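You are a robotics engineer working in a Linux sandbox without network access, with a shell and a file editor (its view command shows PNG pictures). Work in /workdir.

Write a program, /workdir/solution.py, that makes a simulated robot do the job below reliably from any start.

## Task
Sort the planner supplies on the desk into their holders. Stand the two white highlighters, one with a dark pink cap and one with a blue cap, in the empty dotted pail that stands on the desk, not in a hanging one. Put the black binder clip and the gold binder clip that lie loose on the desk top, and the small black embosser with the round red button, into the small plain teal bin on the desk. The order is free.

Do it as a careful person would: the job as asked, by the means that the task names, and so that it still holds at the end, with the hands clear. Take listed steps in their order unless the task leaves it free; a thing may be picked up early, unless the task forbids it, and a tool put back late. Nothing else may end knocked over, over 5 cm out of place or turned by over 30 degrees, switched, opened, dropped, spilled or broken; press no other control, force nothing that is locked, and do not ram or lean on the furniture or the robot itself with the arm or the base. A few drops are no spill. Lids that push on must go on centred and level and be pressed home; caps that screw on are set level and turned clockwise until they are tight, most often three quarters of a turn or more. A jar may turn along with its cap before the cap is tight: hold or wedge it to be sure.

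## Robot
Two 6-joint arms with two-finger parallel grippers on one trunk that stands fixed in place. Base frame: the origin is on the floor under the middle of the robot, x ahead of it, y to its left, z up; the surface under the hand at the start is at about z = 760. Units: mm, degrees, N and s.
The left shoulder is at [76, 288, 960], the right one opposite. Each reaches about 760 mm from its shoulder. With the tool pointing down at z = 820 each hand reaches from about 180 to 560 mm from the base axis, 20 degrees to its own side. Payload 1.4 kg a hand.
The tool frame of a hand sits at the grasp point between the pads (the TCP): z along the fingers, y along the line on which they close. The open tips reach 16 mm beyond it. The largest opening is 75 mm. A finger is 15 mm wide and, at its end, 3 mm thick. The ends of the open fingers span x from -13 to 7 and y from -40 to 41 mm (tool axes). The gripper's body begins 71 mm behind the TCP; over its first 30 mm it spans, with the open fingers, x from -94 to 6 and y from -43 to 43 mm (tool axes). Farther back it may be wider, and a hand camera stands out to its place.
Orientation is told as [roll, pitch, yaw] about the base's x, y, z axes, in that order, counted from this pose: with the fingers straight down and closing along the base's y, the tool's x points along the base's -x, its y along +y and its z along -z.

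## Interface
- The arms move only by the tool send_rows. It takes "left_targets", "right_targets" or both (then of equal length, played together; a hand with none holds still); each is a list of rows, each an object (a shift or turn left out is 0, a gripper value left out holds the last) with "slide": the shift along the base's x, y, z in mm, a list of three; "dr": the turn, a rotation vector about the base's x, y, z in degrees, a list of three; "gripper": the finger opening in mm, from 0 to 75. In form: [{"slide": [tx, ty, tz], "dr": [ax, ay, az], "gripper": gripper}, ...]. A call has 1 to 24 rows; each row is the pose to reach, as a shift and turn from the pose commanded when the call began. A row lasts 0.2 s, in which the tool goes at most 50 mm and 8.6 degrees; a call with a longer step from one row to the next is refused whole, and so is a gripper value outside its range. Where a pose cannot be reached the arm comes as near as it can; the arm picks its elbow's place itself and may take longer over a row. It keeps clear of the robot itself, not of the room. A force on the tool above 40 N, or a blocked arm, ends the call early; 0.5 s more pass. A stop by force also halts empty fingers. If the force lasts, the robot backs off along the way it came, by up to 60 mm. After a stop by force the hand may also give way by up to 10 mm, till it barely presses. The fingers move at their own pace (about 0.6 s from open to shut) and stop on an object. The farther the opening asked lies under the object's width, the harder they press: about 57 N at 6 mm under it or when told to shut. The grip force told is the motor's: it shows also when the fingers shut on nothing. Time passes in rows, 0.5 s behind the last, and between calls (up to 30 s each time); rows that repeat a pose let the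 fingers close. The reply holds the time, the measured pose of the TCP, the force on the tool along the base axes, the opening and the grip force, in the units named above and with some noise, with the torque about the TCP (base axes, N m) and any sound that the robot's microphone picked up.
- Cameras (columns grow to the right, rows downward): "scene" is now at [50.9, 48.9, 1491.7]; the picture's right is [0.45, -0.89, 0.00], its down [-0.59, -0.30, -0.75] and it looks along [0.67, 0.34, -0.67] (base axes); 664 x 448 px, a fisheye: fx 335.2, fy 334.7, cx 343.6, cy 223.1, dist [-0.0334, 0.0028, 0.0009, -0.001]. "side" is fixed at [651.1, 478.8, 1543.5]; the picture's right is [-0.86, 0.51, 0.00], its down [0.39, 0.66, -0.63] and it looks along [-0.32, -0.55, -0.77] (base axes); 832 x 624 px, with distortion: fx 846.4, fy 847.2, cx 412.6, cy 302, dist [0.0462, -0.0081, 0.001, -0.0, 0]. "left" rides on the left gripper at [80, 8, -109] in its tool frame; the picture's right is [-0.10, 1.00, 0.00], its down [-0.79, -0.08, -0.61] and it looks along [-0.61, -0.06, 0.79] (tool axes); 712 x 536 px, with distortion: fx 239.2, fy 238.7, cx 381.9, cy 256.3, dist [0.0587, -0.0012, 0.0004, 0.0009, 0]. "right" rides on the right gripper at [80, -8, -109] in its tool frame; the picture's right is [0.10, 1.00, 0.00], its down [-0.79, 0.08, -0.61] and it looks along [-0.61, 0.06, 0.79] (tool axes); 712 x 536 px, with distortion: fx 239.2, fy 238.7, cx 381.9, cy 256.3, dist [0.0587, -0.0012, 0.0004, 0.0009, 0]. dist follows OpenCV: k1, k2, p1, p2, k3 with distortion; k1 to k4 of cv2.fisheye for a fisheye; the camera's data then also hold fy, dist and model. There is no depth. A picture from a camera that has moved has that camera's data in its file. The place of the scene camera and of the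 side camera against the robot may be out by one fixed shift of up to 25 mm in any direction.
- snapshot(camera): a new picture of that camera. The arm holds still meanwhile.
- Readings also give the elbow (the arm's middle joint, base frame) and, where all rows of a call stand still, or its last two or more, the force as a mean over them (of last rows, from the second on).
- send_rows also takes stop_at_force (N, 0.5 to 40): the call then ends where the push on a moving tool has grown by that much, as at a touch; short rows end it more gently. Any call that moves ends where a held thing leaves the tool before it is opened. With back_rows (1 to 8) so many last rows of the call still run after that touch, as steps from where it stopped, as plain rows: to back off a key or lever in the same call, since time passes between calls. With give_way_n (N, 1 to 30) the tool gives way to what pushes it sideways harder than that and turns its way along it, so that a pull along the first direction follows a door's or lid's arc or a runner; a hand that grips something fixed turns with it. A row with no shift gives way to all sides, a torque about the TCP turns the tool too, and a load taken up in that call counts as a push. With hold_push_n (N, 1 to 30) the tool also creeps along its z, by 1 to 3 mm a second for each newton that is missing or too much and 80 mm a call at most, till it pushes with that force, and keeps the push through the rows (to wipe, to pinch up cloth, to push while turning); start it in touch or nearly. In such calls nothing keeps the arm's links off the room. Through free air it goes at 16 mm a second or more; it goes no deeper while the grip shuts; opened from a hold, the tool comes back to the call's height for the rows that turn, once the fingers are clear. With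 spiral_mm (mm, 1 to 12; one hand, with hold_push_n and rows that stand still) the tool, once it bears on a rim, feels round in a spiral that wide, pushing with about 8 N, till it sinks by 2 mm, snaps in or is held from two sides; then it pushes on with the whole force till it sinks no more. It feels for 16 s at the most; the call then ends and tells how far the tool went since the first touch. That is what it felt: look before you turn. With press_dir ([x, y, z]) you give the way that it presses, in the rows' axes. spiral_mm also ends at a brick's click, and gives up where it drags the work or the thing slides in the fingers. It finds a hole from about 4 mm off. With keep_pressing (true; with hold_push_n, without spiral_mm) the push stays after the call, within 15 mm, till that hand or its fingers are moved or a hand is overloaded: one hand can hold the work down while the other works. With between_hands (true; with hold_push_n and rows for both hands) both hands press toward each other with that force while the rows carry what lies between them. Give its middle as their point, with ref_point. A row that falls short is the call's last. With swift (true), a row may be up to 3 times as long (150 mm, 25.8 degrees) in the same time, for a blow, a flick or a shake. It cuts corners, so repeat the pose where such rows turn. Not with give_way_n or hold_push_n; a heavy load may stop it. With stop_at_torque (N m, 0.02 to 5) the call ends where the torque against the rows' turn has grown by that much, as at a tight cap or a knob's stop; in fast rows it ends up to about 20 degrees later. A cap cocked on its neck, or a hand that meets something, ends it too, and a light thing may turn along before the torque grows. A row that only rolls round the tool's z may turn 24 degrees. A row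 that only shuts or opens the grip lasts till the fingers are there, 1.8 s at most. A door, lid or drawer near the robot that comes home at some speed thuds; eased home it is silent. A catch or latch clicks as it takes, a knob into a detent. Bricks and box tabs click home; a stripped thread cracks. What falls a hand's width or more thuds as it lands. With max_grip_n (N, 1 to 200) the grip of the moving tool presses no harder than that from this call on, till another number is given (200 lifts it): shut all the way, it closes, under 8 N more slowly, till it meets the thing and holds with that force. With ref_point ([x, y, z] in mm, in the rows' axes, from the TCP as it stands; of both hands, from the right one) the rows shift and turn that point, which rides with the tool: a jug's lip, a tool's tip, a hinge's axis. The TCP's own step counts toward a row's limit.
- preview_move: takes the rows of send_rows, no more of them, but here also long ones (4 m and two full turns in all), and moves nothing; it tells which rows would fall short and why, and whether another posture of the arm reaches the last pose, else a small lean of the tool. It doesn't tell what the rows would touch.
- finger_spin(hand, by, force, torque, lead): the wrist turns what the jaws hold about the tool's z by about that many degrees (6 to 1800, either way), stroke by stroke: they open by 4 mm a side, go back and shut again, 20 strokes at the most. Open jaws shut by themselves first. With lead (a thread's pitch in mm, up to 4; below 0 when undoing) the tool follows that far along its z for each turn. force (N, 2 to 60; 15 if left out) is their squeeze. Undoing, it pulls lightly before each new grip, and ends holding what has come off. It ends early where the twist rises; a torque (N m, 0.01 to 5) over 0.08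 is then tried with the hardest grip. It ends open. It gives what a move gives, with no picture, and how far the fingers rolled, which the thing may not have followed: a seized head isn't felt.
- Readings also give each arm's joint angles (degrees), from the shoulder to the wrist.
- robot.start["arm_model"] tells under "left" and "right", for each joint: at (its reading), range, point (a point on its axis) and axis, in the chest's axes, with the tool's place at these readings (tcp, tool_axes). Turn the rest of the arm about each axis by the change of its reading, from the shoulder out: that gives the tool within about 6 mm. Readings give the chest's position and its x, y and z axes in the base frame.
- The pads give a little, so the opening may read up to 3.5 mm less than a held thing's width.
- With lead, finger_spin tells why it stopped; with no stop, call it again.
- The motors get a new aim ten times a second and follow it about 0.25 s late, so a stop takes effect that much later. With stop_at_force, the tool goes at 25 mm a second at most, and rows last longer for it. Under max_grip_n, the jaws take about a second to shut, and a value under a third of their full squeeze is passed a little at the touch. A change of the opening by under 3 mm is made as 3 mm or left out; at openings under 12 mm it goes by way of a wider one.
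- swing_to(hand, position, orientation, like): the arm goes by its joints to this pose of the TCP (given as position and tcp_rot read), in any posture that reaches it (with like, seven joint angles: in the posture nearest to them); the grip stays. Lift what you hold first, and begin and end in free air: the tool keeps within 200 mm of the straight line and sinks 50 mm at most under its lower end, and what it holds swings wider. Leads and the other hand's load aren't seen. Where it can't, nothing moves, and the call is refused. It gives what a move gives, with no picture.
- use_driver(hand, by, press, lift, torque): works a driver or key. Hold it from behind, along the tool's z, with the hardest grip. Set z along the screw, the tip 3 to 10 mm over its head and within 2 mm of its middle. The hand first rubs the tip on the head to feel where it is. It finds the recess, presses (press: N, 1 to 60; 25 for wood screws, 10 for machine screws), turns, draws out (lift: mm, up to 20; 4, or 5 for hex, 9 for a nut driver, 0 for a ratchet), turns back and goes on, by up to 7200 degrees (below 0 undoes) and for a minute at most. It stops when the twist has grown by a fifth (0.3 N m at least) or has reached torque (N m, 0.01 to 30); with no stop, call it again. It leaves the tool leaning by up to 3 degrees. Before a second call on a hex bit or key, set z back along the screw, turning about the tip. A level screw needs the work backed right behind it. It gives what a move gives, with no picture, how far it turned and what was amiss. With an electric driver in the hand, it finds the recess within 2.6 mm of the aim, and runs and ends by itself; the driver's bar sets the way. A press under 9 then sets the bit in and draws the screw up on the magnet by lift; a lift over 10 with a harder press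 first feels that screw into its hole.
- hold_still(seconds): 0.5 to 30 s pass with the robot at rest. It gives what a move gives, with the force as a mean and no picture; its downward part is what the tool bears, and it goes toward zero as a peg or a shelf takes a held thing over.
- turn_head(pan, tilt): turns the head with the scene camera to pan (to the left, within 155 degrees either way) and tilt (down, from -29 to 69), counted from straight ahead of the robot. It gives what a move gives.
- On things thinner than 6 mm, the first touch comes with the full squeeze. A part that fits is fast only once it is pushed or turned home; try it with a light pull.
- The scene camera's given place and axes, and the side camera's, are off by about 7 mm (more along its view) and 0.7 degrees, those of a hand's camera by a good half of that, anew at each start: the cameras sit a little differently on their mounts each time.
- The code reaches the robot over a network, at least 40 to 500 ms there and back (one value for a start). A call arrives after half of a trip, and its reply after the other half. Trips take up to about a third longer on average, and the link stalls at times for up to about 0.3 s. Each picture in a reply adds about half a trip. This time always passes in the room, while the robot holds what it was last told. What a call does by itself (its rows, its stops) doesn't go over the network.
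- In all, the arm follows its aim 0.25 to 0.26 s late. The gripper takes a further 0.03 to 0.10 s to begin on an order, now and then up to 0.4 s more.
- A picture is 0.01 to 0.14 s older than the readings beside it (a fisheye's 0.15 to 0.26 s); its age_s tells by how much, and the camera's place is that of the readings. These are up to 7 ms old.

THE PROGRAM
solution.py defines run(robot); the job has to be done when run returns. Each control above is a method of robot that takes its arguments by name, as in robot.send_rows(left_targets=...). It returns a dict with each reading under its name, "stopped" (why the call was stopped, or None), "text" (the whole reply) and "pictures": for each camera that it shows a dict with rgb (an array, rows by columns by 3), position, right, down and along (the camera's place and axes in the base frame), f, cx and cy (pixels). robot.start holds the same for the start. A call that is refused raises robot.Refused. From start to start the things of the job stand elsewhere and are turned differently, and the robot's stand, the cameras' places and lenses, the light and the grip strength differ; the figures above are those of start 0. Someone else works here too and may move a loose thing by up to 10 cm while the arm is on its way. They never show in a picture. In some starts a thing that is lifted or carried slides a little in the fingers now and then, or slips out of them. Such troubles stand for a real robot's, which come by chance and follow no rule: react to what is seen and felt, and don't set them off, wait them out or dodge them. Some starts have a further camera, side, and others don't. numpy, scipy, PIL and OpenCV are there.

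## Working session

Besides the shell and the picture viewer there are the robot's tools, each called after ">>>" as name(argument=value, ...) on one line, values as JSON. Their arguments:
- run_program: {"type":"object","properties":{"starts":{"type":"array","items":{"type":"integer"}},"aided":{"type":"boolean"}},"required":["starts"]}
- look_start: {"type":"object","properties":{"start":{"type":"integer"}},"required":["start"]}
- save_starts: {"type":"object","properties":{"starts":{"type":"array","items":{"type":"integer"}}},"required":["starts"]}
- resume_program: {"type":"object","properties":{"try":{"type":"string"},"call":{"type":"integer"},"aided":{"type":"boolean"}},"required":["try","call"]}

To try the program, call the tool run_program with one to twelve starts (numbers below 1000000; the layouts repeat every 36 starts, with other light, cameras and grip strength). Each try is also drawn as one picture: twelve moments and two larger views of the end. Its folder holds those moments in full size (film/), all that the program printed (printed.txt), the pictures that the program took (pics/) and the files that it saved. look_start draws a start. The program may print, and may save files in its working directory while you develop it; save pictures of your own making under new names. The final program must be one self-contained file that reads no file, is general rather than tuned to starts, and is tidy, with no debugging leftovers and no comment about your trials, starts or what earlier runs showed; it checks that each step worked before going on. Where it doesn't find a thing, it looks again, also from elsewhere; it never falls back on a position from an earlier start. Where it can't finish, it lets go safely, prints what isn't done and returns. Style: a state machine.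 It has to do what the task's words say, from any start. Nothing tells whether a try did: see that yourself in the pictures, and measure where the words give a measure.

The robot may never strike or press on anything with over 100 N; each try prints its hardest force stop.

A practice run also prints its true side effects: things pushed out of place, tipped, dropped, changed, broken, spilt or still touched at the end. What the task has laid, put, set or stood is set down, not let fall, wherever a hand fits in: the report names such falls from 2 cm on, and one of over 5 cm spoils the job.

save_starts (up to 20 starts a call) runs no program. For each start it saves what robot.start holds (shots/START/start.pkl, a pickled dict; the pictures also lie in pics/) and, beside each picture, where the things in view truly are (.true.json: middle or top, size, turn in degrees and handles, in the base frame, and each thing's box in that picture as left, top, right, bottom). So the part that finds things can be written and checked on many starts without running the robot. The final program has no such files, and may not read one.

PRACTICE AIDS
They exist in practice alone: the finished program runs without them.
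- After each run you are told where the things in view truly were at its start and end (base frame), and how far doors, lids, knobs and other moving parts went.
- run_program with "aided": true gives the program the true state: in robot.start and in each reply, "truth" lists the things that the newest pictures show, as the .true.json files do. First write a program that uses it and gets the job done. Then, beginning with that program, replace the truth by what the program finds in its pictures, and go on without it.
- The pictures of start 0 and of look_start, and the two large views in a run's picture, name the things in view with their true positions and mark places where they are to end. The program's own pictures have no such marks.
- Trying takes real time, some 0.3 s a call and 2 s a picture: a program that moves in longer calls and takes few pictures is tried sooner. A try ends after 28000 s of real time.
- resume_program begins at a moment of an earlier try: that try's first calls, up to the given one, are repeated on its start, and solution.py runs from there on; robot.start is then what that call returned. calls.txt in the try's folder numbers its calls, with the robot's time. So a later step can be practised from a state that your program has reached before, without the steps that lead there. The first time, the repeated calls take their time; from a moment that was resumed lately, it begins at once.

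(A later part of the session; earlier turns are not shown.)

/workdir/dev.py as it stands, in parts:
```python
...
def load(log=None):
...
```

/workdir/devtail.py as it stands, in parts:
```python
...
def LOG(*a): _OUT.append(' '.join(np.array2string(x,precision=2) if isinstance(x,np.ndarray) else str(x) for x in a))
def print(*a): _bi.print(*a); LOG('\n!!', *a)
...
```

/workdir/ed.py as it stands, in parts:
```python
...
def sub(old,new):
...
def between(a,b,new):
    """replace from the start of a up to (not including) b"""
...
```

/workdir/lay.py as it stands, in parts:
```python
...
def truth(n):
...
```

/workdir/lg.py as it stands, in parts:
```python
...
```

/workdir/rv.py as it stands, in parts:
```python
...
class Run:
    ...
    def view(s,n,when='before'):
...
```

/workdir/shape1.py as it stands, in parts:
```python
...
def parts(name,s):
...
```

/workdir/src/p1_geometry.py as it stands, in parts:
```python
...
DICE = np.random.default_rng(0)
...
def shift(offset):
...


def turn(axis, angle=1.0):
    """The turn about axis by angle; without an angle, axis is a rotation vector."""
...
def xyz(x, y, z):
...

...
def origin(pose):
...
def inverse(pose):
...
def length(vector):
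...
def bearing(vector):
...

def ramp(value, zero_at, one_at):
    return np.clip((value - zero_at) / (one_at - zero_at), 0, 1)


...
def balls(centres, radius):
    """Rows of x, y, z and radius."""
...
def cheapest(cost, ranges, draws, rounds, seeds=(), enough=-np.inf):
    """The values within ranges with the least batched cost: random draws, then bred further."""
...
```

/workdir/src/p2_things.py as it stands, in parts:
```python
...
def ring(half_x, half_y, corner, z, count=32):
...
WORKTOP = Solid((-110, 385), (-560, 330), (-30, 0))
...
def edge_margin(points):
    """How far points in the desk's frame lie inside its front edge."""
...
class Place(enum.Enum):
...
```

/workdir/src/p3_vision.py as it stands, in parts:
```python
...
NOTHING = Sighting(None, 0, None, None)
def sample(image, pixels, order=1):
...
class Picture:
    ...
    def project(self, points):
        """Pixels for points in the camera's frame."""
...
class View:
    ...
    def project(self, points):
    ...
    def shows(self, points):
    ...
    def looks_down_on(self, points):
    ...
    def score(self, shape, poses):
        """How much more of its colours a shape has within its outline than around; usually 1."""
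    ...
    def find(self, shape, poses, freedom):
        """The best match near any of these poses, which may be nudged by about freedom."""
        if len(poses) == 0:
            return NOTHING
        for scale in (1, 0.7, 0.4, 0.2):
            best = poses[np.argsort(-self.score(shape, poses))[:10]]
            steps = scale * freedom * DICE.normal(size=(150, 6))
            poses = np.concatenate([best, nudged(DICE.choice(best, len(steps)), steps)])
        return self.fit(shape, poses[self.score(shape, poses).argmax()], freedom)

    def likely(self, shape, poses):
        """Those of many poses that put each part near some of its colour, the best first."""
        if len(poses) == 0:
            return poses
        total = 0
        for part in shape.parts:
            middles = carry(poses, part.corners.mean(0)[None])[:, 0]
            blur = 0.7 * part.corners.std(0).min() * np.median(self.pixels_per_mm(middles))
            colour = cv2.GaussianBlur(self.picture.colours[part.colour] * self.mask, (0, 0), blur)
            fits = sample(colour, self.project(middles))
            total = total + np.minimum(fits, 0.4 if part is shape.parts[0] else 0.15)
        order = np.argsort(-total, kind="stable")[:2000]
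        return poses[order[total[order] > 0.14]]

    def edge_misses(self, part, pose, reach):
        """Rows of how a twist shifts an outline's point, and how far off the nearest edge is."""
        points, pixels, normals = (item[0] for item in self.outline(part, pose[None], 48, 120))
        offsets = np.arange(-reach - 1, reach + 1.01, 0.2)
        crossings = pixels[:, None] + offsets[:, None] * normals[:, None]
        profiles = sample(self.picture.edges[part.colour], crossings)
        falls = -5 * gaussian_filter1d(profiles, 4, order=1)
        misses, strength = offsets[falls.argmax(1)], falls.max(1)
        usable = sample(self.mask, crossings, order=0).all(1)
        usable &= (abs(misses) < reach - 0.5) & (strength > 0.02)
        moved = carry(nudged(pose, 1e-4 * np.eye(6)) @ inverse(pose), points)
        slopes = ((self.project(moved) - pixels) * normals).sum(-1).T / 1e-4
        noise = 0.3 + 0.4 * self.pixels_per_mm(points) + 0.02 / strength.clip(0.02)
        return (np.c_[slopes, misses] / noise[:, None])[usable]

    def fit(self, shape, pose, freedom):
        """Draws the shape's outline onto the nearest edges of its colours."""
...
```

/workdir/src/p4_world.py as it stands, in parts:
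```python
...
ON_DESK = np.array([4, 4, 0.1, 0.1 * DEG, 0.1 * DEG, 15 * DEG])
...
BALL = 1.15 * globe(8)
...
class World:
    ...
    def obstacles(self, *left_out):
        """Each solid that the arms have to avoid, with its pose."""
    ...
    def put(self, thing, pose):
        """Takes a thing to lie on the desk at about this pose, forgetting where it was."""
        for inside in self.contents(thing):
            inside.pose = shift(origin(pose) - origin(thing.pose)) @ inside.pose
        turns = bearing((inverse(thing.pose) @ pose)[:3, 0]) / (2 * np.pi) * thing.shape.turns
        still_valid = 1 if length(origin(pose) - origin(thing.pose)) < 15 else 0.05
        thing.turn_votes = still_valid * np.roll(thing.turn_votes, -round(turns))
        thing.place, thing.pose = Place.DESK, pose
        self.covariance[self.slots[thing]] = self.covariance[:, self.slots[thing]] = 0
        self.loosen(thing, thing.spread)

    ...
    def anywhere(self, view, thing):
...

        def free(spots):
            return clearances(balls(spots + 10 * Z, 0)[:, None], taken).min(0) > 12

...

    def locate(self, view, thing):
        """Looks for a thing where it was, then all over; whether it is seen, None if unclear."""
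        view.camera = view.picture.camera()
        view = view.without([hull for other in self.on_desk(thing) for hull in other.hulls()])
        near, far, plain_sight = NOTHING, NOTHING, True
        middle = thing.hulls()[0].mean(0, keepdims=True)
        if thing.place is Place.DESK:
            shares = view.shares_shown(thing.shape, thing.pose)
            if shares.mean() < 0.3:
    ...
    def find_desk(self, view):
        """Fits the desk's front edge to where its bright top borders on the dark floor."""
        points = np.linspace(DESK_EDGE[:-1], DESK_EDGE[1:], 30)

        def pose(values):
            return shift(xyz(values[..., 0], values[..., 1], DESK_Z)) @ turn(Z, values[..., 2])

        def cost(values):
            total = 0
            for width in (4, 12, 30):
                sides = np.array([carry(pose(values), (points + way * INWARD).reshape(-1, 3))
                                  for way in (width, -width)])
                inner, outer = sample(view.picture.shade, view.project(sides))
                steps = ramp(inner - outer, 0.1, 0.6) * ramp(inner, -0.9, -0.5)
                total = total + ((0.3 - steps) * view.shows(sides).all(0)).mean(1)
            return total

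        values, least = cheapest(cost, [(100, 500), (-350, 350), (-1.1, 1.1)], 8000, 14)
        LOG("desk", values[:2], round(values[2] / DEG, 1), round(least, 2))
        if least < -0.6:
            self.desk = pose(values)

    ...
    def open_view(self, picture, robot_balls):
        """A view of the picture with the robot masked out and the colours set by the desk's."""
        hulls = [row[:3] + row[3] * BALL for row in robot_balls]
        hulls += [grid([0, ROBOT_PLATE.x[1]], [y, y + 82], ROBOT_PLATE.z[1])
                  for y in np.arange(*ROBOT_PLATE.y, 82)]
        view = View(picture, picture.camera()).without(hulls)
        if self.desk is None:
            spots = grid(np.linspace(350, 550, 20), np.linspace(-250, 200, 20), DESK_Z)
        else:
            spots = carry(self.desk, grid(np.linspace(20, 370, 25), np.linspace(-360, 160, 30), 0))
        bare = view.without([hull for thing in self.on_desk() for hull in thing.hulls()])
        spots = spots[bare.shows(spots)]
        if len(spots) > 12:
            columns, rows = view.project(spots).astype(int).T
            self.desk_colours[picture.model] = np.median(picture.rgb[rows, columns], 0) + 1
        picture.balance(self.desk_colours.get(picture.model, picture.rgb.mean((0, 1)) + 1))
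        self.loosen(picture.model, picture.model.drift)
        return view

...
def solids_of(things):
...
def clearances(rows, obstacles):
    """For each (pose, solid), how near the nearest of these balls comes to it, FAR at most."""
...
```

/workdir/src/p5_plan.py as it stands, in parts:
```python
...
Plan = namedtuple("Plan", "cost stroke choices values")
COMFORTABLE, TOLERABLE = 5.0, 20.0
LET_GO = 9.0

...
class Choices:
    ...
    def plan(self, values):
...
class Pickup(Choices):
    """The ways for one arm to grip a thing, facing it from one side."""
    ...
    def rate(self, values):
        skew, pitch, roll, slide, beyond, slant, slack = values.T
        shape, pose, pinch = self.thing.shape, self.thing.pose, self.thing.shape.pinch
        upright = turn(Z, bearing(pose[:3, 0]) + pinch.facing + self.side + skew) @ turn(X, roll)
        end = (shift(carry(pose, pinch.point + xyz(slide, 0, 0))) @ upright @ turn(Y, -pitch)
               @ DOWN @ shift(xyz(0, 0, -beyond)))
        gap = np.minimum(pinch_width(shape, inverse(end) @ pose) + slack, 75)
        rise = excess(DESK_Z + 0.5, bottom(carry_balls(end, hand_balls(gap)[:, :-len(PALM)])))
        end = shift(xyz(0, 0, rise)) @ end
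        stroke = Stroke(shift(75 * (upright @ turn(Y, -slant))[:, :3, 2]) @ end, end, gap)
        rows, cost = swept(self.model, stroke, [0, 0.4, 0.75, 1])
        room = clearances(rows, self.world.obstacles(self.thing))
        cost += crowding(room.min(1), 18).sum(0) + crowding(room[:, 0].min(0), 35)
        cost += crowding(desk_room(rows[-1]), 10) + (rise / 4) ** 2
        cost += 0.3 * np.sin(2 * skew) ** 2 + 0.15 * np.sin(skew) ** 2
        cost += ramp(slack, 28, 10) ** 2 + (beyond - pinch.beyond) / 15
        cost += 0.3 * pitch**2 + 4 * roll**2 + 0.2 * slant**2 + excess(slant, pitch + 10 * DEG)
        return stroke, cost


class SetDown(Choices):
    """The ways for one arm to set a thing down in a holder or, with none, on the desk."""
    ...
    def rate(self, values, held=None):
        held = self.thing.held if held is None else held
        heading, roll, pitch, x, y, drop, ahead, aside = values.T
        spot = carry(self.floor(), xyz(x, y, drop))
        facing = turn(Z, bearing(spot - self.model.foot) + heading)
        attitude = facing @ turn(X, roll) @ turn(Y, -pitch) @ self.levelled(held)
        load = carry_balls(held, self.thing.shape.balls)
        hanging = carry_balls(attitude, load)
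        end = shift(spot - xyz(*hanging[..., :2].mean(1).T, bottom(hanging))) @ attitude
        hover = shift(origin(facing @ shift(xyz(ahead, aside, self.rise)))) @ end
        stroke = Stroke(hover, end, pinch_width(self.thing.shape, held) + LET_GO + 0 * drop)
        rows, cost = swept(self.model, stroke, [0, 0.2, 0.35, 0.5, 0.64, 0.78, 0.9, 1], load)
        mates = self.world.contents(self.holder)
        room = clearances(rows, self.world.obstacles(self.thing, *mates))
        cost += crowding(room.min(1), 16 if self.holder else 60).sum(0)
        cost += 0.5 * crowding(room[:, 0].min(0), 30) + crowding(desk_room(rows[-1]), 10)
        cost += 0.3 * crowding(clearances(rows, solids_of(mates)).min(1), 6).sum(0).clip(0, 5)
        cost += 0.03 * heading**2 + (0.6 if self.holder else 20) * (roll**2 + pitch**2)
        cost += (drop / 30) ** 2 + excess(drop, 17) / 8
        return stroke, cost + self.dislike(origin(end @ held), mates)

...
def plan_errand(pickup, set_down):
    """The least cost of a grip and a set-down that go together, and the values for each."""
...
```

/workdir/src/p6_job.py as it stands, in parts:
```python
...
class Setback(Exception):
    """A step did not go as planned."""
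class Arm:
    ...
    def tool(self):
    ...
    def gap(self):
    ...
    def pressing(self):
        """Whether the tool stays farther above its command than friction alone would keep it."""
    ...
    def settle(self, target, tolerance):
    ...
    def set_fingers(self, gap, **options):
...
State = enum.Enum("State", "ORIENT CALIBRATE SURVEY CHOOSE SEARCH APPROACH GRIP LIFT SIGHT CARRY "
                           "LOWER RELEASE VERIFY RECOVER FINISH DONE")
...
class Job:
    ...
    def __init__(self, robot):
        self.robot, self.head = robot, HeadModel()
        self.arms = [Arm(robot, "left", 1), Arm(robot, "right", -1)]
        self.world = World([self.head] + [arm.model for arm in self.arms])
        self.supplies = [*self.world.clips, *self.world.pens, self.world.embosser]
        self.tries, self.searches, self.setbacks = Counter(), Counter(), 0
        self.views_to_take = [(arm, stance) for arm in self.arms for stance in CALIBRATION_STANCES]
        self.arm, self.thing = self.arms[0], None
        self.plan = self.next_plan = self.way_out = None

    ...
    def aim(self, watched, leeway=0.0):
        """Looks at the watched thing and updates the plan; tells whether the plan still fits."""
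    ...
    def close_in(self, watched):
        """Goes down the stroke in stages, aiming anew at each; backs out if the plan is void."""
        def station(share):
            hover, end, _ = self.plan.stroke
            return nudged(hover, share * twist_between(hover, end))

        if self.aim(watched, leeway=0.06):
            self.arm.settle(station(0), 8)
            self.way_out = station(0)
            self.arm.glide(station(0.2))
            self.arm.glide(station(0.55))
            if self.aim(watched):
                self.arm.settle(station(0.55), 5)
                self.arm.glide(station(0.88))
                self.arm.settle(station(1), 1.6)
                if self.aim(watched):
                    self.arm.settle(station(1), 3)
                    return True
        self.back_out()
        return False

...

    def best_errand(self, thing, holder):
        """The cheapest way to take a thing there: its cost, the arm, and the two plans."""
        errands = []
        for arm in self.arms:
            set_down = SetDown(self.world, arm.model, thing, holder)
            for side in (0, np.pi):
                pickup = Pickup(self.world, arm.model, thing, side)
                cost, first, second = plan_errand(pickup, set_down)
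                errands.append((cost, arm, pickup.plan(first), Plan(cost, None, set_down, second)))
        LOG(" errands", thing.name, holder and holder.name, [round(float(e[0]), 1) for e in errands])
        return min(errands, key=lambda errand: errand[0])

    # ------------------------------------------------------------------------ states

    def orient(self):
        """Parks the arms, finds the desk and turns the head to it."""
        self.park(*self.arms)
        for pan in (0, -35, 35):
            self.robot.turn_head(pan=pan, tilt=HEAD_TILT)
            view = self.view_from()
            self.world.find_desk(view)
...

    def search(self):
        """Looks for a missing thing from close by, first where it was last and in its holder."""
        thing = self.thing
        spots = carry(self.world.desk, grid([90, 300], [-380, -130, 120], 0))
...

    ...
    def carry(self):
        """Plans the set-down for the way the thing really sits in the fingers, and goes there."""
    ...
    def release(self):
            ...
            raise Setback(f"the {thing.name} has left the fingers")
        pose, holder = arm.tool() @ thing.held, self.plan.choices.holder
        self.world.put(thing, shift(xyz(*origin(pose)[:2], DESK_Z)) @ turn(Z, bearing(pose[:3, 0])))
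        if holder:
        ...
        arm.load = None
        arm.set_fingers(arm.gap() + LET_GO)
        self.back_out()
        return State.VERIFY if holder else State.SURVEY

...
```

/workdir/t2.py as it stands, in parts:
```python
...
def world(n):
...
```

```bash
cd /workdir && cat build.py devtail.py ed.py rv.py; cat t2.py t5.py; ls runs
```

```text
import glob,re,sys
s=''.join(open(f).read() for f in sorted(glob.glob('/workdir/src/p*.py')))
if sys.argv[1:]==['final']: s=re.sub(r'(?m)^ *(TRACE|LOG)\(.*\n','',s)
else: s+=open('/workdir/devtail.py').read()
compile(s,'solution.py','exec');open('/workdir/solution.py','w').write(s);print(s.count('\n'),'lines')


# ---- development recorder
import pickle as _pk, time as _tm, traceback as _tb, builtins as _bi
np.set_printoptions(precision=1, suppress=True, linewidth=200)
_OUT, _CALLS, _SNAP, _PEND = [], [], [], []
def LOG(*a): _OUT.append(' '.join(np.array2string(x,precision=2) if isinstance(x,np.ndarray) else str(x) for x in a))
def print(*a): _bi.print(*a); LOG('\n!!', *a)
def _flush():
    if _PEND:
        j, v, before, bodies, k = _PEND.pop(); _SNAP.append(dict(k=k, before=before, after=_state(j), bodies=bodies, camera=v.picture.camera()))
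def _state(j):
    w = j.world
    return _pk.loads(_pk.dumps(dict(errors=[x.errors for x in w.models], cov=w.covariance, desk=w.desk, colours=[w.desk_colours.get(x) for x in w.models], gaps=[a.gap() for a in j.arms],
        things=[(t.place.name, t.pose, t.held, t.turn_votes) for t in w.things])))
def TRACE(k, t, *a):
    out = _OUT.append; n = t.name[:5].strip() if t else 'tips'
    if k == 'score': out(f' {n} {a[0].score:.2f}' + (f'/{a[1].score:.2f}' if a[1].pose is not None else ''))
    if k == 'chi' and a[0] > 12: out(f'({a[0]:.0f})')
    if k == 'inside': out(f' inside:{n} {a[0].score:.2f}')
    if k == 'held': out(f' held:{n} {a[1]:.2f}>{a[0].score:.2f} {twist_between(t.held, a[0].pose) / [1, 1, 1, DEG, DEG, DEG]}')
    if k == 'view':
        j = a[0]; out(f'\n  pic {len(_CALLS)} {_CALLS[-1][1]["camera"]}:')
        _PEND.append((j, a[1], _state(j), np.vstack([e.model.body(e.joints(), hand_balls(e.gap())) for e in j.arms]), len(_CALLS) - 1))
    if k == 'sent':
        r = a[0]; out(f'\n    {len(_CALLS)} {r.name[0]} t{r.reading["time"]:.0f} n{a[1]} at{origin(r.tool())} lag{origin(r.read_pose()) - origin(r.commanded)} F{np.round(r.reading[r.name + "_wrist_force"]).astype(int)} g{r.gap()}')
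        extra = [f'{x}: {y}' for x, y in r.reading.items() if not x.startswith(('stops so far', 'left_', 'right_', 'chest', 'head', 'time', 'text', 'pictures', 'truth')) and 'allow' not in x and y]
        if extra: out(' ## ' + '; '.join(extra))
    if k == 'glide': out(f' err{origin(a[0].tool()) - origin(a[1])}')
class _Rec:
    def __init__(s, r): s.r, s.start, s.Refused = r, r.start, r.Refused
    def __getattr__(s, name):
        def f(**kw):
            _flush(); rep = getattr(s.r, name)(**kw)
            _CALLS.append((name, kw, {k: ({c: {x: y for x, y in p.items() if x != 'rgb'} for c, p in v.items()} if k == 'pictures' else v) for k, v in rep.items()})); return rep
        return f
def run(robot):
    t0, c0 = _tm.time(), _tm.process_time()
    try: Job(_Rec(robot)).run()
    except Exception: print(_tb.format_exc()[-900:])
    finally:
        _flush(); print(f'real {_tm.time() - t0:.0f} cpu {_tm.process_time() - c0:.0f} calls {len(_CALLS)} pics {len(_SNAP)}')
        open('dev.txt', 'w').write(''.join(_OUT) + '\n')
        st = dict(robot.start); st['pictures'] = {c: {x: y for x, y in p.items() if x != 'rgb'} for c, p in st['pictures'].items()}
        _pk.dump((st, _CALLS, _SNAP), open('dev.pkl', 'wb'))
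import glob
def sub(old,new):
    hits=[f for f in glob.glob('/workdir/src/p*.py')+['/workdir/devtail.py'] if old in open(f).read()]
    assert len(hits)==1 and open(hits[0]).read().count(old)==1,(len(hits),old[:80])
    s=open(hits[0]).read();open(hits[0],'w').write(s.replace(old,new))
def between(a,b,new):
    """replace from the start of a up to (not including) b"""
    hits=[f for f in glob.glob('/workdir/src/p*.py') if a in open(f).read()]
    assert len(hits)==1 and open(hits[0]).read().count(a)==1,(len(hits),a)
    s=open(hits[0]).read();i=s.index(a);j=s.index(b,i+len(a));open(hits[0],'w').write(s[:i]+new+s[j:])
"""rv.py RUN pic... : overlays (magenta before, yellow after)"""
import sys,glob,pickle,os
from dev import *
class Run:
    def __init__(s,name,m):
        s.dir=sorted(glob.glob(f'/workdir/runs/{name}*'))[-1] if not os.path.isdir(f'/workdir/runs/{name}') else f'/workdir/runs/{name}';s.m=m
        s.start,s.calls,s.snaps=pickle.load(open(s.dir+'/dev.pkl','rb'))
        fs=sorted(f for f in glob.glob(s.dir+'/pics/*') if not f.endswith('json') and not os.path.basename(f).startswith('000'))
        ks=[k for k,c in enumerate(s.calls) if c[0]=='snapshot'];s.files=dict(zip(ks,fs))
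        s.by={x['k']+1:x for x in s.snaps}
    def world(s,n,when='before'):
        m=s.m;M,W=setup(m,s.start);st=s.by[n][when]
        for x,e,c in zip(W.models,st['errors'],st['colours']):
            x.errors=e.copy()
            if c is not None: W.desk_colours[x]=c
        W.covariance=st['cov'].copy();W.desk=st['desk']
        for t,(pl,P,h,v) in zip(W.things,st['things']): t.place,t.pose,t.held,t.turn_votes=m.Place[pl],P.copy(),h,v.copy()
        return M,W
    def view(s,n,when='before'):
        M,W=s.world(n,when);c=s.calls[n-1];cam=c[1]['camera']
        d=dict(c[2]['pictures'][cam]);d['rgb']=cv2.imread(s.files[n-1])[...,::-1].copy()
        return M,W,W.open_view(s.m.Picture(d,M[cam]),s.by[n]['bodies'])
    def truth(s,n): return s.calls[n-1][2].get('truth',[])
if __name__=='__main__':
    m=load();R=Run(sys.argv[1],m);L=[];sc=float(os.environ.get('S',1));crop=eval(os.environ.get('C','None'))
    for n in map(int,sys.argv[2:]):
        _,W0=R.world(n);M,W,v=R.view(n,'after')
        for w in(W0,W):
            for t in w.things:
                if t.place==m.Place.HAND and v.picture.model is not M['scene']: t.pose=v.picture.frames()[0]@t.held
        ex=[(t.shape,t.pose) for t in W0.things if t.place==m.Place.HAND]
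        if os.environ.get('RAW'): W.things=[];ex=[]
        im=draw(m,W,v,sc,ex,mask=not os.environ.get('RAW'))
        if crop: im=im[int(crop[1]*sc):int(crop[3]*sc),int(crop[0]*sc):int(crop[2]*sc)].copy()
        cv2.putText(im,str(n),(4,18),0,.6,(0,255,0),2);L.append(im)
    tile(L,int(os.environ.get('N',2)),'/workdir/v/a.png')
from dev import *
import lay
m=load();np.set_printoptions(precision=2)
def world(n):
    st=pickle.load(open(f'shots/{n}/start.pkl','rb'));J=m.Job(types.SimpleNamespace(start=st));W=J.world;T=[t for t in lay.truth(n) if t['centre'][2]<860]
    M=dict(zip(('scene','left','right'),W.models))
    yaw=-np.pi/4*(n%36 in(12,31));su=[t for t in T if 'succ' in t['name']]
    if not su: return None
    W.desk=m.shift([*su[0]['centre'][:2],760])@m.turn(m.Z,yaw)@m.shift([-323,1,0])
    for t in W.things:
        c=[u for u in T if u['name']==KEY[t.name.split()[-1]]]
        if c: u=c[0];T.remove(u);W.put(t,m.shift([*u['centre'][:2],760])@m.turn(m.Z,u['yaw']*m.DEG)@m.shift([0,7*('clip' in t.name),0]))
    if W.pail.place!=m.Place.DESK: W.locate(W.open_view(m.Picture(st['pictures']['scene'],M['scene']),bodies(m,M,st)),W.pail)
    return J
if __name__=='__main__':
  for n in map(int,sys.argv[1:]):
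    J=world(n);out=f'{n:2d}';t0=time.time()
    if J is None: print(n,'no plant');continue
    W=J.world
    for t in W.things: J.searches[t]=2
    while J.choose() is m.State.APPROACH:
        t,a,p=J.thing,J.arm,J.plan;t.held=m.inverse(p.stroke.end)@t.pose;t.place=m.Place.HAND;a.load=t
        s=J.next_plan.choices.best(J.next_plan.values,1);load_=m.carry_balls(t.held,t.shape.balls)
        w,cut=m.plan_way(W,a.model,[m.hand_balls(s.stroke.gap),load_],a.model.joints_for(p.stroke.hover)[0],a.model.joints_for(s.stroke.hover)[0])
        r0=m.clearances(m.swept(a.model,p.stroke,np.linspace(0,1,30))[0],W.obstacles(t)).min()
        r1=m.clearances(m.swept(a.model,s.stroke,np.linspace(0,1,30),load_)[0],W.obstacles(t,*W.contents(t.holder))).min()
        t.place=m.Place.HOLDER if s.choices.holder else m.Place.DESK;t.pose=s.stroke.end@t.held;a.load=None
        if t not in W.pens or not s.choices.holder: t.pose=m.shift([*t.pose[:2,3],764 if s.choices.holder else 760])@m.turn(m.Z,m.bearing(t.pose[:3,0]))
        out+=f' |{t.name[:3]}{"" if s.choices.holder else "*"} {a.name[0]} {p.cost:.1f}>{s.cost:.1f} d{s.values[5]:.0f} r{r0:.0f},{r1:.0f}'+(f' CUT{cut:.0f}' if cut else '')
    print(out,[t.name[:3]+t.place.name[0] for t in J.supplies if t.place is not m.Place.HOLDER] or '',flush=True)
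from rv import *
m=load();np.set_printoptions(precision=2)
for name in sys.argv[1:]:
  R=Run(name,m);real=[];ph=[]
  for n in sorted(R.by):
    cam=R.calls[n-1][1]['camera']
    if not(cam=='scene' or n<24 or R.by[n]['after']['gaps'][cam=='right']>74): continue
    M,W,v=R.view(n,'after');t=W.clips[1]
    if W.bin.place!=m.Place.DESK or t.place==m.Place.HAND: continue
    v=v.without([h for o in W.on_desk(t) for h in o.hulls()])
    def ringdark(v,P):
        p=m.carry(P,m.ring(27,27,27,5));s=v.shows(p);d=m.sample(v.picture.colours['dark'],v.project(p));w=m.sample(v.picture.colours['white'],v.project(p));return d[s].mean(),w[s].mean()
    if t.place==m.Place.DESK:
        if n<60 and v.shares_shown(t.shape,t.pose)[0]>.9 and v.looks_down_on(m.origin(t.pose)): real.append('%d%s %.2f d%.2f w%.2f'%(n,cam[0],W.expected(v,t,t.shape).score,*ringdark(v,t.pose)))
        if n<60: v=v.without([m.carry(t.pose,m.grid([-18,18],[-25,14],[0,18]))])
    s=W.anywhere(v,t)
    if s.score>.55: ph.append('%d%s %.2f d%.2f w%.2f s%.1f'%(n,cam[0],s.score,*ringdark(v,s.pose),v.shares_shown(t.shape,s.pose)[0])+str(m.origin(m.inverse(W.desk)@s.pose)[:2].astype(int)))
  print(name,'\n real',' | '.join(real),'\n ph',' | '.join(ph))
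003_start0
004_start0
005_start11
005_start16
005_start4
006_start16
007_start16
008_start16
009_start16
010_start1
010_start12
010_start23
010_start5
```

```bash
cd /workdir && python3 lg.py 010_start5 | cut -c1-170 | grep -E "CHOOSE|!!" ; cat dev.py | head -60; cat t4.py
```

```text
CHOOSE None l errands gold clip bin [1.5, 2.0, 11.6, 30.9]
CHOOSE gold l errands black clip bin [6.2, 6.7, 61.8, 13.6] errands black clip None [5.1, 6.0, 56.3, 9.7] errands blue highlighter pail [31.3, 0.7, 0.5, 0.2]
CHOOSE blue r errands black clip bin [5.9, 6.2, 59.5, 15.8] errands black clip None [4.5, 4.8, 56.2, 9.0] errands pink highlighter pail [43.2, 17.5, 1.6, 1.5]
CHOOSE pink r errands black clip bin [5.7, 6.7, 62.7, 18.8] errands black clip None [4.2, 5.4, 58.4, 13.6] errands embosser bin [2.6, 2.0, 2.0, 46.8]
CHOOSE embosser l errands black clip bin [6.0, 6.2, 41.8, 12.0] errands black clip None [4.0, 5.6, 33.3, 6.7]
CHOOSE black l
CHOOSE bin l
CHOOSE bin l
CHOOSE black l
!! Not seen: the gold clip was put in the bin.
!! Not done: the black clip is not in the bin.
!! Done: the blue highlighter is in the pail.
!! Done: the pink highlighter is in the pail.
!! Not seen: the embosser was put in the bin.
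!! real 569 cpu 53 calls 203 pics 74
import glob,pickle,time,types,sys,numpy as np,cv2
np.set_printoptions(precision=1,suppress=True,linewidth=200)
def load(log=None):
    m=types.ModuleType('sol');m.TRACE=lambda *a:None;m.LOG=log or (lambda *a:None);sys.modules['sol']=m
    for f in sorted(glob.glob('/workdir/src/p*.py')): exec(compile(open(f).read(),f,'exec'),m.__dict__)
    return m
def readpose(m,r,h):
    P=m.shift(r[h+'_position']);P[:3,:3]=m.Rotation.from_euler('xyz',r[h+'_tcp_rot'],degrees=True).as_matrix()@np.diag([-1.,1,-1]);return P
def setup(m,start):
    M={'scene':m.HeadModel()}
    for h,s in(('left',1),('right',-1)): M[h]=m.ArmModel(s,m.inverse(readpose(m,start,h))@m.told_pose(start['pictures'][h]))
    return M,m.World(list(M.values()))
def bodies(m,M,r): return np.vstack([M[h].body(M[h].solve(readpose(m,r,h))[0],m.hand_balls(r[h+'_finger_gap'])) for h in('left','right')])
def draw(m,W,view,s=2,extra=(),mask=True):
    im=cv2.resize((255*(view.picture.data['rgb']/255)**.7).astype(np.uint8)[...,::-1],None,fx=s,fy=s,interpolation=cv2.INTER_CUBIC)
    px=lambda q:((q+.5)*s*8-4).round().astype(np.int32)
    if mask: cv2.drawContours(im,cv2.findContours(cv2.resize((view.mask<1).astype(np.uint8),None,fx=s,fy=s),cv2.RETR_LIST,1)[0],-1,(255,120,0),1)
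    for sh,P,c in [(t.shape,t.pose,(0,255,255)) for t in W.things if t.place!=m.Place.UNKNOWN]+[(a,b,(255,0,255)) for a,b in extra]:
        for p in sh.parts: cv2.polylines(im,[px(view.outline(p,P[None],90,90)[1][0])],True,c,1,cv2.LINE_AA,3)
    if W.desk is not None: cv2.polylines(im,[px(view.project(m.carry(W.desk,np.vstack([np.linspace(a,b,20) for a,b in zip(m.DESK_EDGE,m.DESK_EDGE[1:])]))))],False,(0,0,255),1,cv2.LINE_AA,3)
    if W.pail.place==m.Place.DESK:
        for q in px(view.project(m.carry(W.pail.pose,m.HANDLE.points(np.linspace(0,np.pi,11))))): cv2.circle(im,tuple(int(a) for a in q),8,(0,0,255),-1,cv2.LINE_AA,3)
    return im
def tile(L,cols,out):
    h=max(i.shape[0] for i in L);w=max(i.shape[1] for i in L);o=np.zeros((-(-len(L)//cols)*h,cols*w,3),np.uint8)
    for k,i in enumerate(L): o[k//cols*h:k//cols*h+i.shape[0],k%cols*w:k%cols*w+i.shape[1]]=i
    cv2.imwrite(out,o)
KEY={'tape':'washi tape','bin':'mini bin','pail':'dotted pail','plant':'artificial succulent','embosser':'flower embosser','highlighter':'highlighter','clip':'binder clip'}
def err(t,T):
    c=[u for u in T if u['name']==KEY[t.name.split()[-1]]]
    if not c: return np.full(3,np.nan)
    t=types.SimpleNamespace(name=t.name,pose=t.pose.copy())
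    if 'clip' in t.name: t.pose[:3,3]-=7*t.pose[:3,1]
    u=min(c,key=lambda u:np.hypot(*(t.pose[:2,3]-u['centre'][:2])));per=180 if t.name in('bin','pail') else 360
    return np.r_[t.pose[:2,3]-u['centre'][:2],(np.degrees(np.arctan2(t.pose[1,0],t.pose[0,0]))-u['yaw']+per/2)%per-per/2]

def tracer(out):
    def T(k,t,*a):
        n=t.name.replace(' highlighter','').replace(' clip','')[:5] if t else 'tips'
        if k=='score': out(f' {n} {a[0].score:.2f}'+(f'/{a[1].score:.2f}' if a[1].pose is not None else ''))
        if k=='chi': out(f'({a[0]:.0f})')
        if k=='handle': out(f'[{n[0]}{a[0].argmax()*3%180} {a[0].max():.2f}]')
        if k in('inside','held'): out(f' {k}:{n} {a[0].score:.2f}')
    return T
def top(m,W,rows=(),label='',s=.9):
    im=np.full((int(620*s),int(700*s),3),255,np.uint8);px=lambda p:(int((380-p[1])*s),int((780-p[0])*s))
    g=m.grid(780-np.arange(im.shape[0])/s,380-np.arange(im.shape[1])/s,0).reshape(im.shape[1],im.shape[0],3).transpose(1,0,2)
    im[m.edge_margin(m.carry(m.inverse(W.desk),g))<0]=235
    for z,c in((766,200),(815,160),(868,110),(900,70),(922,30)):
        for P,so in W.fixtures()+m.solids_of(W.on_desk()): im[so.distance(m.carry(m.inverse(P),g+[0,0,z]))<.5]=c
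    for R,c in zip(rows,((0,0,255),(255,0,0),(0,160,0))):
        for r in R[6:]: cv2.circle(im,px(r),int(r[3]*s),c,1)
    cv2.putText(im,label,(5,im.shape[0]-10),0,.6,(0,0,200),2);return im
from t2 import *
L=[]
for n in(20,14):
    J=world(n);W=J.world
    for t in W.clips+W.pens: t.place=m.Place.UNKNOWN
    print([(t.name,m.origin(t.pose)[:2]) for t in W.on_desk()])
    names=list(m.FURNITURE)+['r']*4+[t.name for t in W.on_desk(W.embosser) for s in t.shape.solids];best=[]
    for a in J.arms:
      for side in(0,np.pi):
       for lo,hi in((-90,-45),(-45,45),(45,90)):
        P=m.Pickup(W,a.model,W.embosser,side);P.ranges[2]=(-.8,.8);P.ranges[0]=(lo*m.DEG,hi*m.DEG);P.ranges[1]=(-.5,1.4);P.ranges[6]=(6,28)
        v,c=m.cheapest(lambda v:P.rate(v)[1],P.ranges,2000,40);p=P.plan(v)
        r=m.clearances(m.swept(a.model,p.stroke,np.linspace(0,1,9))[0],W.obstacles(W.embosser)).min(1)
        if c<45:print(n,a.name,side>0,round(c,1),(v/[m.DEG,m.DEG,m.DEG,1,1,m.DEG,1]).round(),[(k,round(float(x))) for k,x in zip(names,r) if x<5]);best.append((c,a,p))
    for c,a,p in sorted(best,key=lambda x:x[0])[:2]: L.append(top(m,W,[m.swept(a.model,p.stroke,[1])[0][0]],f'{n} {c:.1f}',1.1)[100:420,220:600])
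tile(L,4,'v/b.png')
```

```bash
cd /workdir && ls shots/20 shots/20/pics && python3 -c "
import lay
for t in lay.truth(20):
    if t['centre'][2]<860: print(t['name'],t['centre'],t.get('size'),t['yaw'])
"
```

```text
shots/20:
pics
start.pkl

shots/20/pics:
000_left.json
000_left.png
000_left.true.json
000_right.json
000_right.png
000_right.true.json
000_scene.json
000_scene.png
000_scene.true.json
000_side.json
000_side.png
000_side.true.json
highlighter [530.0, -197.0, 766.0] [135.0, 13.0, 13.0] -26.0
highlighter [301.0, -76.0, 766.0] [135.0, 13.0, 13.0] 95.0
flower embosser [623.0, 26.0, 770.0] [54.0, 44.0, 21.0] -90.0
mini bin [356.0, 146.0, 790.0] [100.0, 85.0, 60.0] -128.0
binder clip [386.0, -2.0, 768.0] [25.0, 30.0, 16.0] -129.0
binder clip [453.0, 66.0, 768.0] [25.0, 30.0, 16.0] 152.0
felt pen [489.0, -544.0, 821.0] [145.0, 10.0, 10.0] -93.0
foil press [518.0, -549.0, 792.0] [546.0, 188.0, 65.0] -90.0
washi tape roll [450.0, 280.0, 767.0] [44.0, 44.0, 15.0] -90.0
dotted pail [541.0, -63.0, 845.0] [106.0, 93.0, 170.0] 2.0
artificial succulent [595.0, 97.0, 827.0] [90.0, 90.0, 135.0] -90.0Traceback (most recent call last):
  File "<string>", line 4, in <module>
    if t['centre'][2]<860: print(t['name'],t['centre'],t.get('size'),t['yaw'])
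                                                                     ~^^^^^^^
KeyError: 'yaw'
```

```bash
cd /workdir && cp -r src src_v2 && python3 - <<'E'
from ed import *
# desk fit
between("        values, least = cheapest(cost, [(100, 500), (-350, 350), (-1.1, 1.1)], 8000, 14)","        LOG(\"desk\"",
'''        if self.desk is None:
            guesses, leeway = xyz(300, 0, np.linspace(-0.8, 0.8, 5)), [200, 350, 0.25]
        else:
            guesses, leeway = [xyz(*origin(self.desk)[:2], heading_of(self.desk))], [40, 40, 0.1]
        fits = [cheapest(cost, np.c_[each - leeway, each + leeway], 3000, 14) for each in guesses]
        values, least = min(fits, key=lambda fit: fit[1])
''')
sub('''def ramp(value''','''def heading_of(pose):
    return bearing(pose[..., :3, 0])


def ramp(value''')
sub("bearing((inverse(thing.pose) @ pose)[:3, 0])","heading_of(inverse(thing.pose) @ pose)")
sub("turn(Z, bearing(pose[:3, 0]) + pinch.facing","turn(Z, heading_of(pose) + pinch.facing")
sub("@ turn(Z, bearing(pose[:3, 0])))","@ turn(Z, heading_of(pose)))")
# phantoms
sub('''        order = np.argsort(-total, kind="stable")[:2000]
''','''        order = np.argsort(-total, kind="stable")
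''')
sub('''        """The best match near any of these poses, which may be nudged by about freedom."""
        if len(poses) == 0:
            return NOTHING
        for scale in (1, 0.7, 0.4, 0.2):
            best = poses[np.argsort(-self.score(shape, poses))[:10]]''','''        """The best match near the foremost of these poses, each nudged by about freedom."""
        if len(poses) == 0:
            return NOTHING
        for scale in (1, 0.7, 0.4, 0.2):
            best = poses[np.argsort(-self.score(shape, poses[:2000]))[:10]]''')
sub('''    def edge_misses(self''','''    def stands_out(self, part, poses):
        """Whether a small part is in full view, with none of its colour on the desk around it."""
        around = carry(poses, ring(27, 27, 27, 5))
        clutter = sample(self.picture.colours[part.colour] * self.mask, self.project(around))
        return (clutter.mean(-1) < 0.055) & (self.shows(carry(poses, part.corners)).mean(-1) > 0.85)

    def edge_misses(self''')
between("        def free(spots):","    def locate(self",'''        def possible(poses):
            clear = clearances(balls(origin(poses) + 10 * Z, 0)[:, None], taken).min(0) > 12
            if thing in self.clips:
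                clear &= view.stands_out(thing.shape.parts[0], poses)
            return poses[clear & view.looks_down_on(origin(poses))]

        spots = xyz(DICE.uniform(*WORKTOP.x, 80000), DICE.uniform(*WORKTOP.y, 80000), 0)
        spots = carry(self.desk, spots[edge_margin(spots) > -5])
        poses = shift(spots) @ turn(Z, DICE.uniform(0, 2 * np.pi, len(spots)))
        sighting = view.find(thing.shape, possible(view.likely(thing.shape, poses)), ON_DESK)
        return sighting if sighting.score > 0 and len(possible(sighting.pose[None])) else NOTHING

''')
sub("hulls = [row[:3] + row[3] * BALL for row in robot_balls]","hulls = [row[:3] + (row[3] + 0.8) * BALL for row in robot_balls]")
E
cat > t6.py <<'E'
from rv import *
m=load(log=lambda *a:print(*a,end=' | '))
for name in sys.argv[1:]:
  R=Run(name,m);ns=[n for n in sorted(R.by) if R.calls[n-1][1]['camera']=='scene']
  print('\n',name,end=' ')
  for n in [ns[0]]*2+ns[1::4]:
    M,W,v=R.view(n,'after');W.desk=None;t0=time.time();W.find_desk(v)
  print(round(time.time()-t0,1))
E
export OMP_NUM_THREADS=1; python3 t6.py 010_start23 010_start12 010_start1 010_start5 & python3 t5.py 010_start23 010_start12 010_start1 010_start5 009_start16 > /tmp/t5.txt; wait; cat /tmp/t5.txt | grep -v real
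```

```text
 010_start23 desk [332.5 135.1] -0.2 -1.83 | desk [332.5 135.1] -0.3 -1.83 | desk [326.1 136.7] -0.3 -1.82 | desk [325.7 141.4] -1.1 -1.85 | desk [325.2 138.6] -0.4 -1.81 | 0.8

 010_start12 desk [356.1 -39.3] -44.7 -1.34 | desk [356.2 -39.3] -44.7 -1.34 | desk [353.  -45.5] -45.2 -1.42 | desk [ 113.3 -294.4] -46.7 -0.45 | desk [336.9 -44.9] -44.5 -1.42 | 0.9

 010_start1 desk [320.4 195.5] -1.1 -1.8 | desk [320.4 195.3] -1.1 -1.8 | desk [318.8 197.5] 0.1 -1.82 | desk [322.8 196. ] -0.4 -1.82 | 0.9

 010_start5 desk [382.1 142.3] -0.1 -1.95 | desk [382.  142.5] -0.0 -1.95 | desk [379.6 144.4] 0.2 -1.96 | desk [372.2 152.8] -0.4 -1.71 | 0.9
010_start23 
 ph 56r 0.55 d0.03 w0.40 s1.0[ 294 -357] | 84s 0.61 d0.05 w0.40 s1.0[312 303]
010_start12 
 ph 
010_start1 
 ph 
010_start5 
 ph 67s 1.04 d0.00 w0.00 s1.0[236 -49] | 79r 0.90 d0.00 w0.00 s1.0[236 -50] | 81s 1.05 d0.00 w0.00 s1.0[236 -49] | 99s 1.09 d0.00 w0.00 s1.0[236 -50] | 110r 0.85 d0.00 w0.00 s1.0[236 -50] | 112s 1.02 d0.00 w0.00 s1.0[236 -49] | 139l 1.02 d0.00 w0.00 s1.0[235 -48] | 141s 1.03 d0.00 w0.00 s1.0[236 -50]
009_start16 
 ph 62l 0.88 d0.00 w0.13 s1.0[  66 -147] | 64s 0.95 d0.00 w0.07 s1.0[  65 -147]
```

```bash
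cd /workdir && python3 - <<'E'
from ed import *
sub("xyz(300, 0, np.linspace(-0.8, 0.8, 5)), [200, 350, 0.25]","xyz(300, 0, np.linspace(-1, 1, 21)), [200, 350, 0.12]")
# embosser is a hard obstacle in the bin
sub('''        room = clearances(rows, self.world.obstacles(self.thing, *mates))
''','''        yielding = [mate for mate in mates if mate is not self.world.embosser]
        room = clearances(rows, self.world.obstacles(self.thing, *yielding))
''')
sub("clearances(rows, solids_of(mates))","clearances(rows, solids_of(yielding))")
sub('''COMFORTABLE, TOLERABLE = 5.0, 20.0
''','''Errand = namedtuple("Errand", "cost thing arm pickup set_down")
COMFORTABLE, TOLERABLE = 5.0, 20.0
''')
between("    def best_errand(self","    # ------------------------------------------------------------------------ states",'''    def errands(self, thing, holder, surcharge):
        """The ways to take a thing to a holder or, with none, to another place on the desk."""
        for arm in self.arms:
            set_down = SetDown(self.world, arm.model, thing, holder)
            for side in (0, np.pi):
                pickup = Pickup(self.world, arm.model, thing, side)
                cost, first, second = plan_errand(pickup, set_down)
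                LOG(f" {thing.name[:3]}{'' if holder else '*'}", round(float(cost), 1))
                yield Errand(cost + surcharge, thing, arm, pickup.plan(first),
                             Plan(cost, None, set_down, second))

''')
between("        errands = []\n        for thing in due:","    def search(self",'''        errands = []
        clips_due = any(thing in self.world.clips for thing in due)
        for thing in due:
            out_of_turn = 10 if thing is self.world.embosser and clips_due else 0
            for holder, detour in ((thing.holder, 0), (None, 2.5)):
                undecided = all(errand.cost > COMFORTABLE for errand in errands)
                if undecided and thing.place is thing.holder.place is Place.DESK:
                    errands += self.errands(thing, holder, out_of_turn + detour)
        errands = [errand for errand in errands if errand.cost < TOLERABLE]
        if not errands:
            return State.FINISH
        _, self.thing, self.arm, self.plan, self.next_plan = min(errands, key=lambda each: each.cost)
        self.tries[self.thing] += 1
        return State.APPROACH

''')
sub("[*self.world.clips, *self.world.pens, self.world.embosser]","[*self.world.clips, self.world.embosser, *self.world.pens]")
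sub('''            if self.aim(watched):
                self.arm.settle(station(0.55), 5)''','''            if not self.arm.pressing() and self.aim(watched):
                self.arm.settle(station(0.55), 5)''')
sub('''                    self.arm.settle(station(1), 3)
                    return True
''','''                    self.arm.settle(station(1), 3)
                    if length(origin(self.arm.tool() - station(1))) < (28 if self.arm.load else 8):
                        return True
''')
sub('''        pose, holder = arm.tool() @ thing.held, self.plan.choices.holder
''','''        pose, holder, width = arm.tool() @ thing.held, self.plan.choices.holder, arm.gap()
        arm.set_fingers(width + LET_GO)
        if arm.gap() < width + LET_GO / 2:
            arm.set_fingers(0)
            raise Setback("the fingers have no room to open")
''')
sub('''        arm.set_fingers(arm.gap() + LET_GO)
''','')
E
grep -h -A2 "== RELEASE" runs/010*/dev.txt | grep -v "^--" | cut -c1-110 | grep -E " n2 " | awk '{print $NF}' | tr '\n' ' '; python3 build.py; OMP_NUM_THREADS=1 python3 t2.py 5 19
```

```text
g33.5 g33.2 g20.9 g20.7 g54.3 g33.4 g33.3 g20.3 g20.6 g54.1 g33.3 g33.3 g22.2 g20.7 g43.8 g33.2 g20.8 g20.6 g53.7 g27.2 1604 lines
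 5 |gol l 3.7>0.7 d9 r3,7 |bla l 0.1>0.7 d10 r20,14 |emb r 0.5>0.5 d17 r39,11 |blu r 0.0>0.1 d7 r66,14 |pin r 0.2>0.2 d7 r51,12 
19 |gol l 2.9>0.3 d7 r3,9 |bla l 0.0>0.8 d14 r18,14 |emb l 3.6>0.6 d17 r2,11 |blu r 0.3>0.1 d7 r14,14 |pin l 0.5>0.5 d8 r61,8 
```

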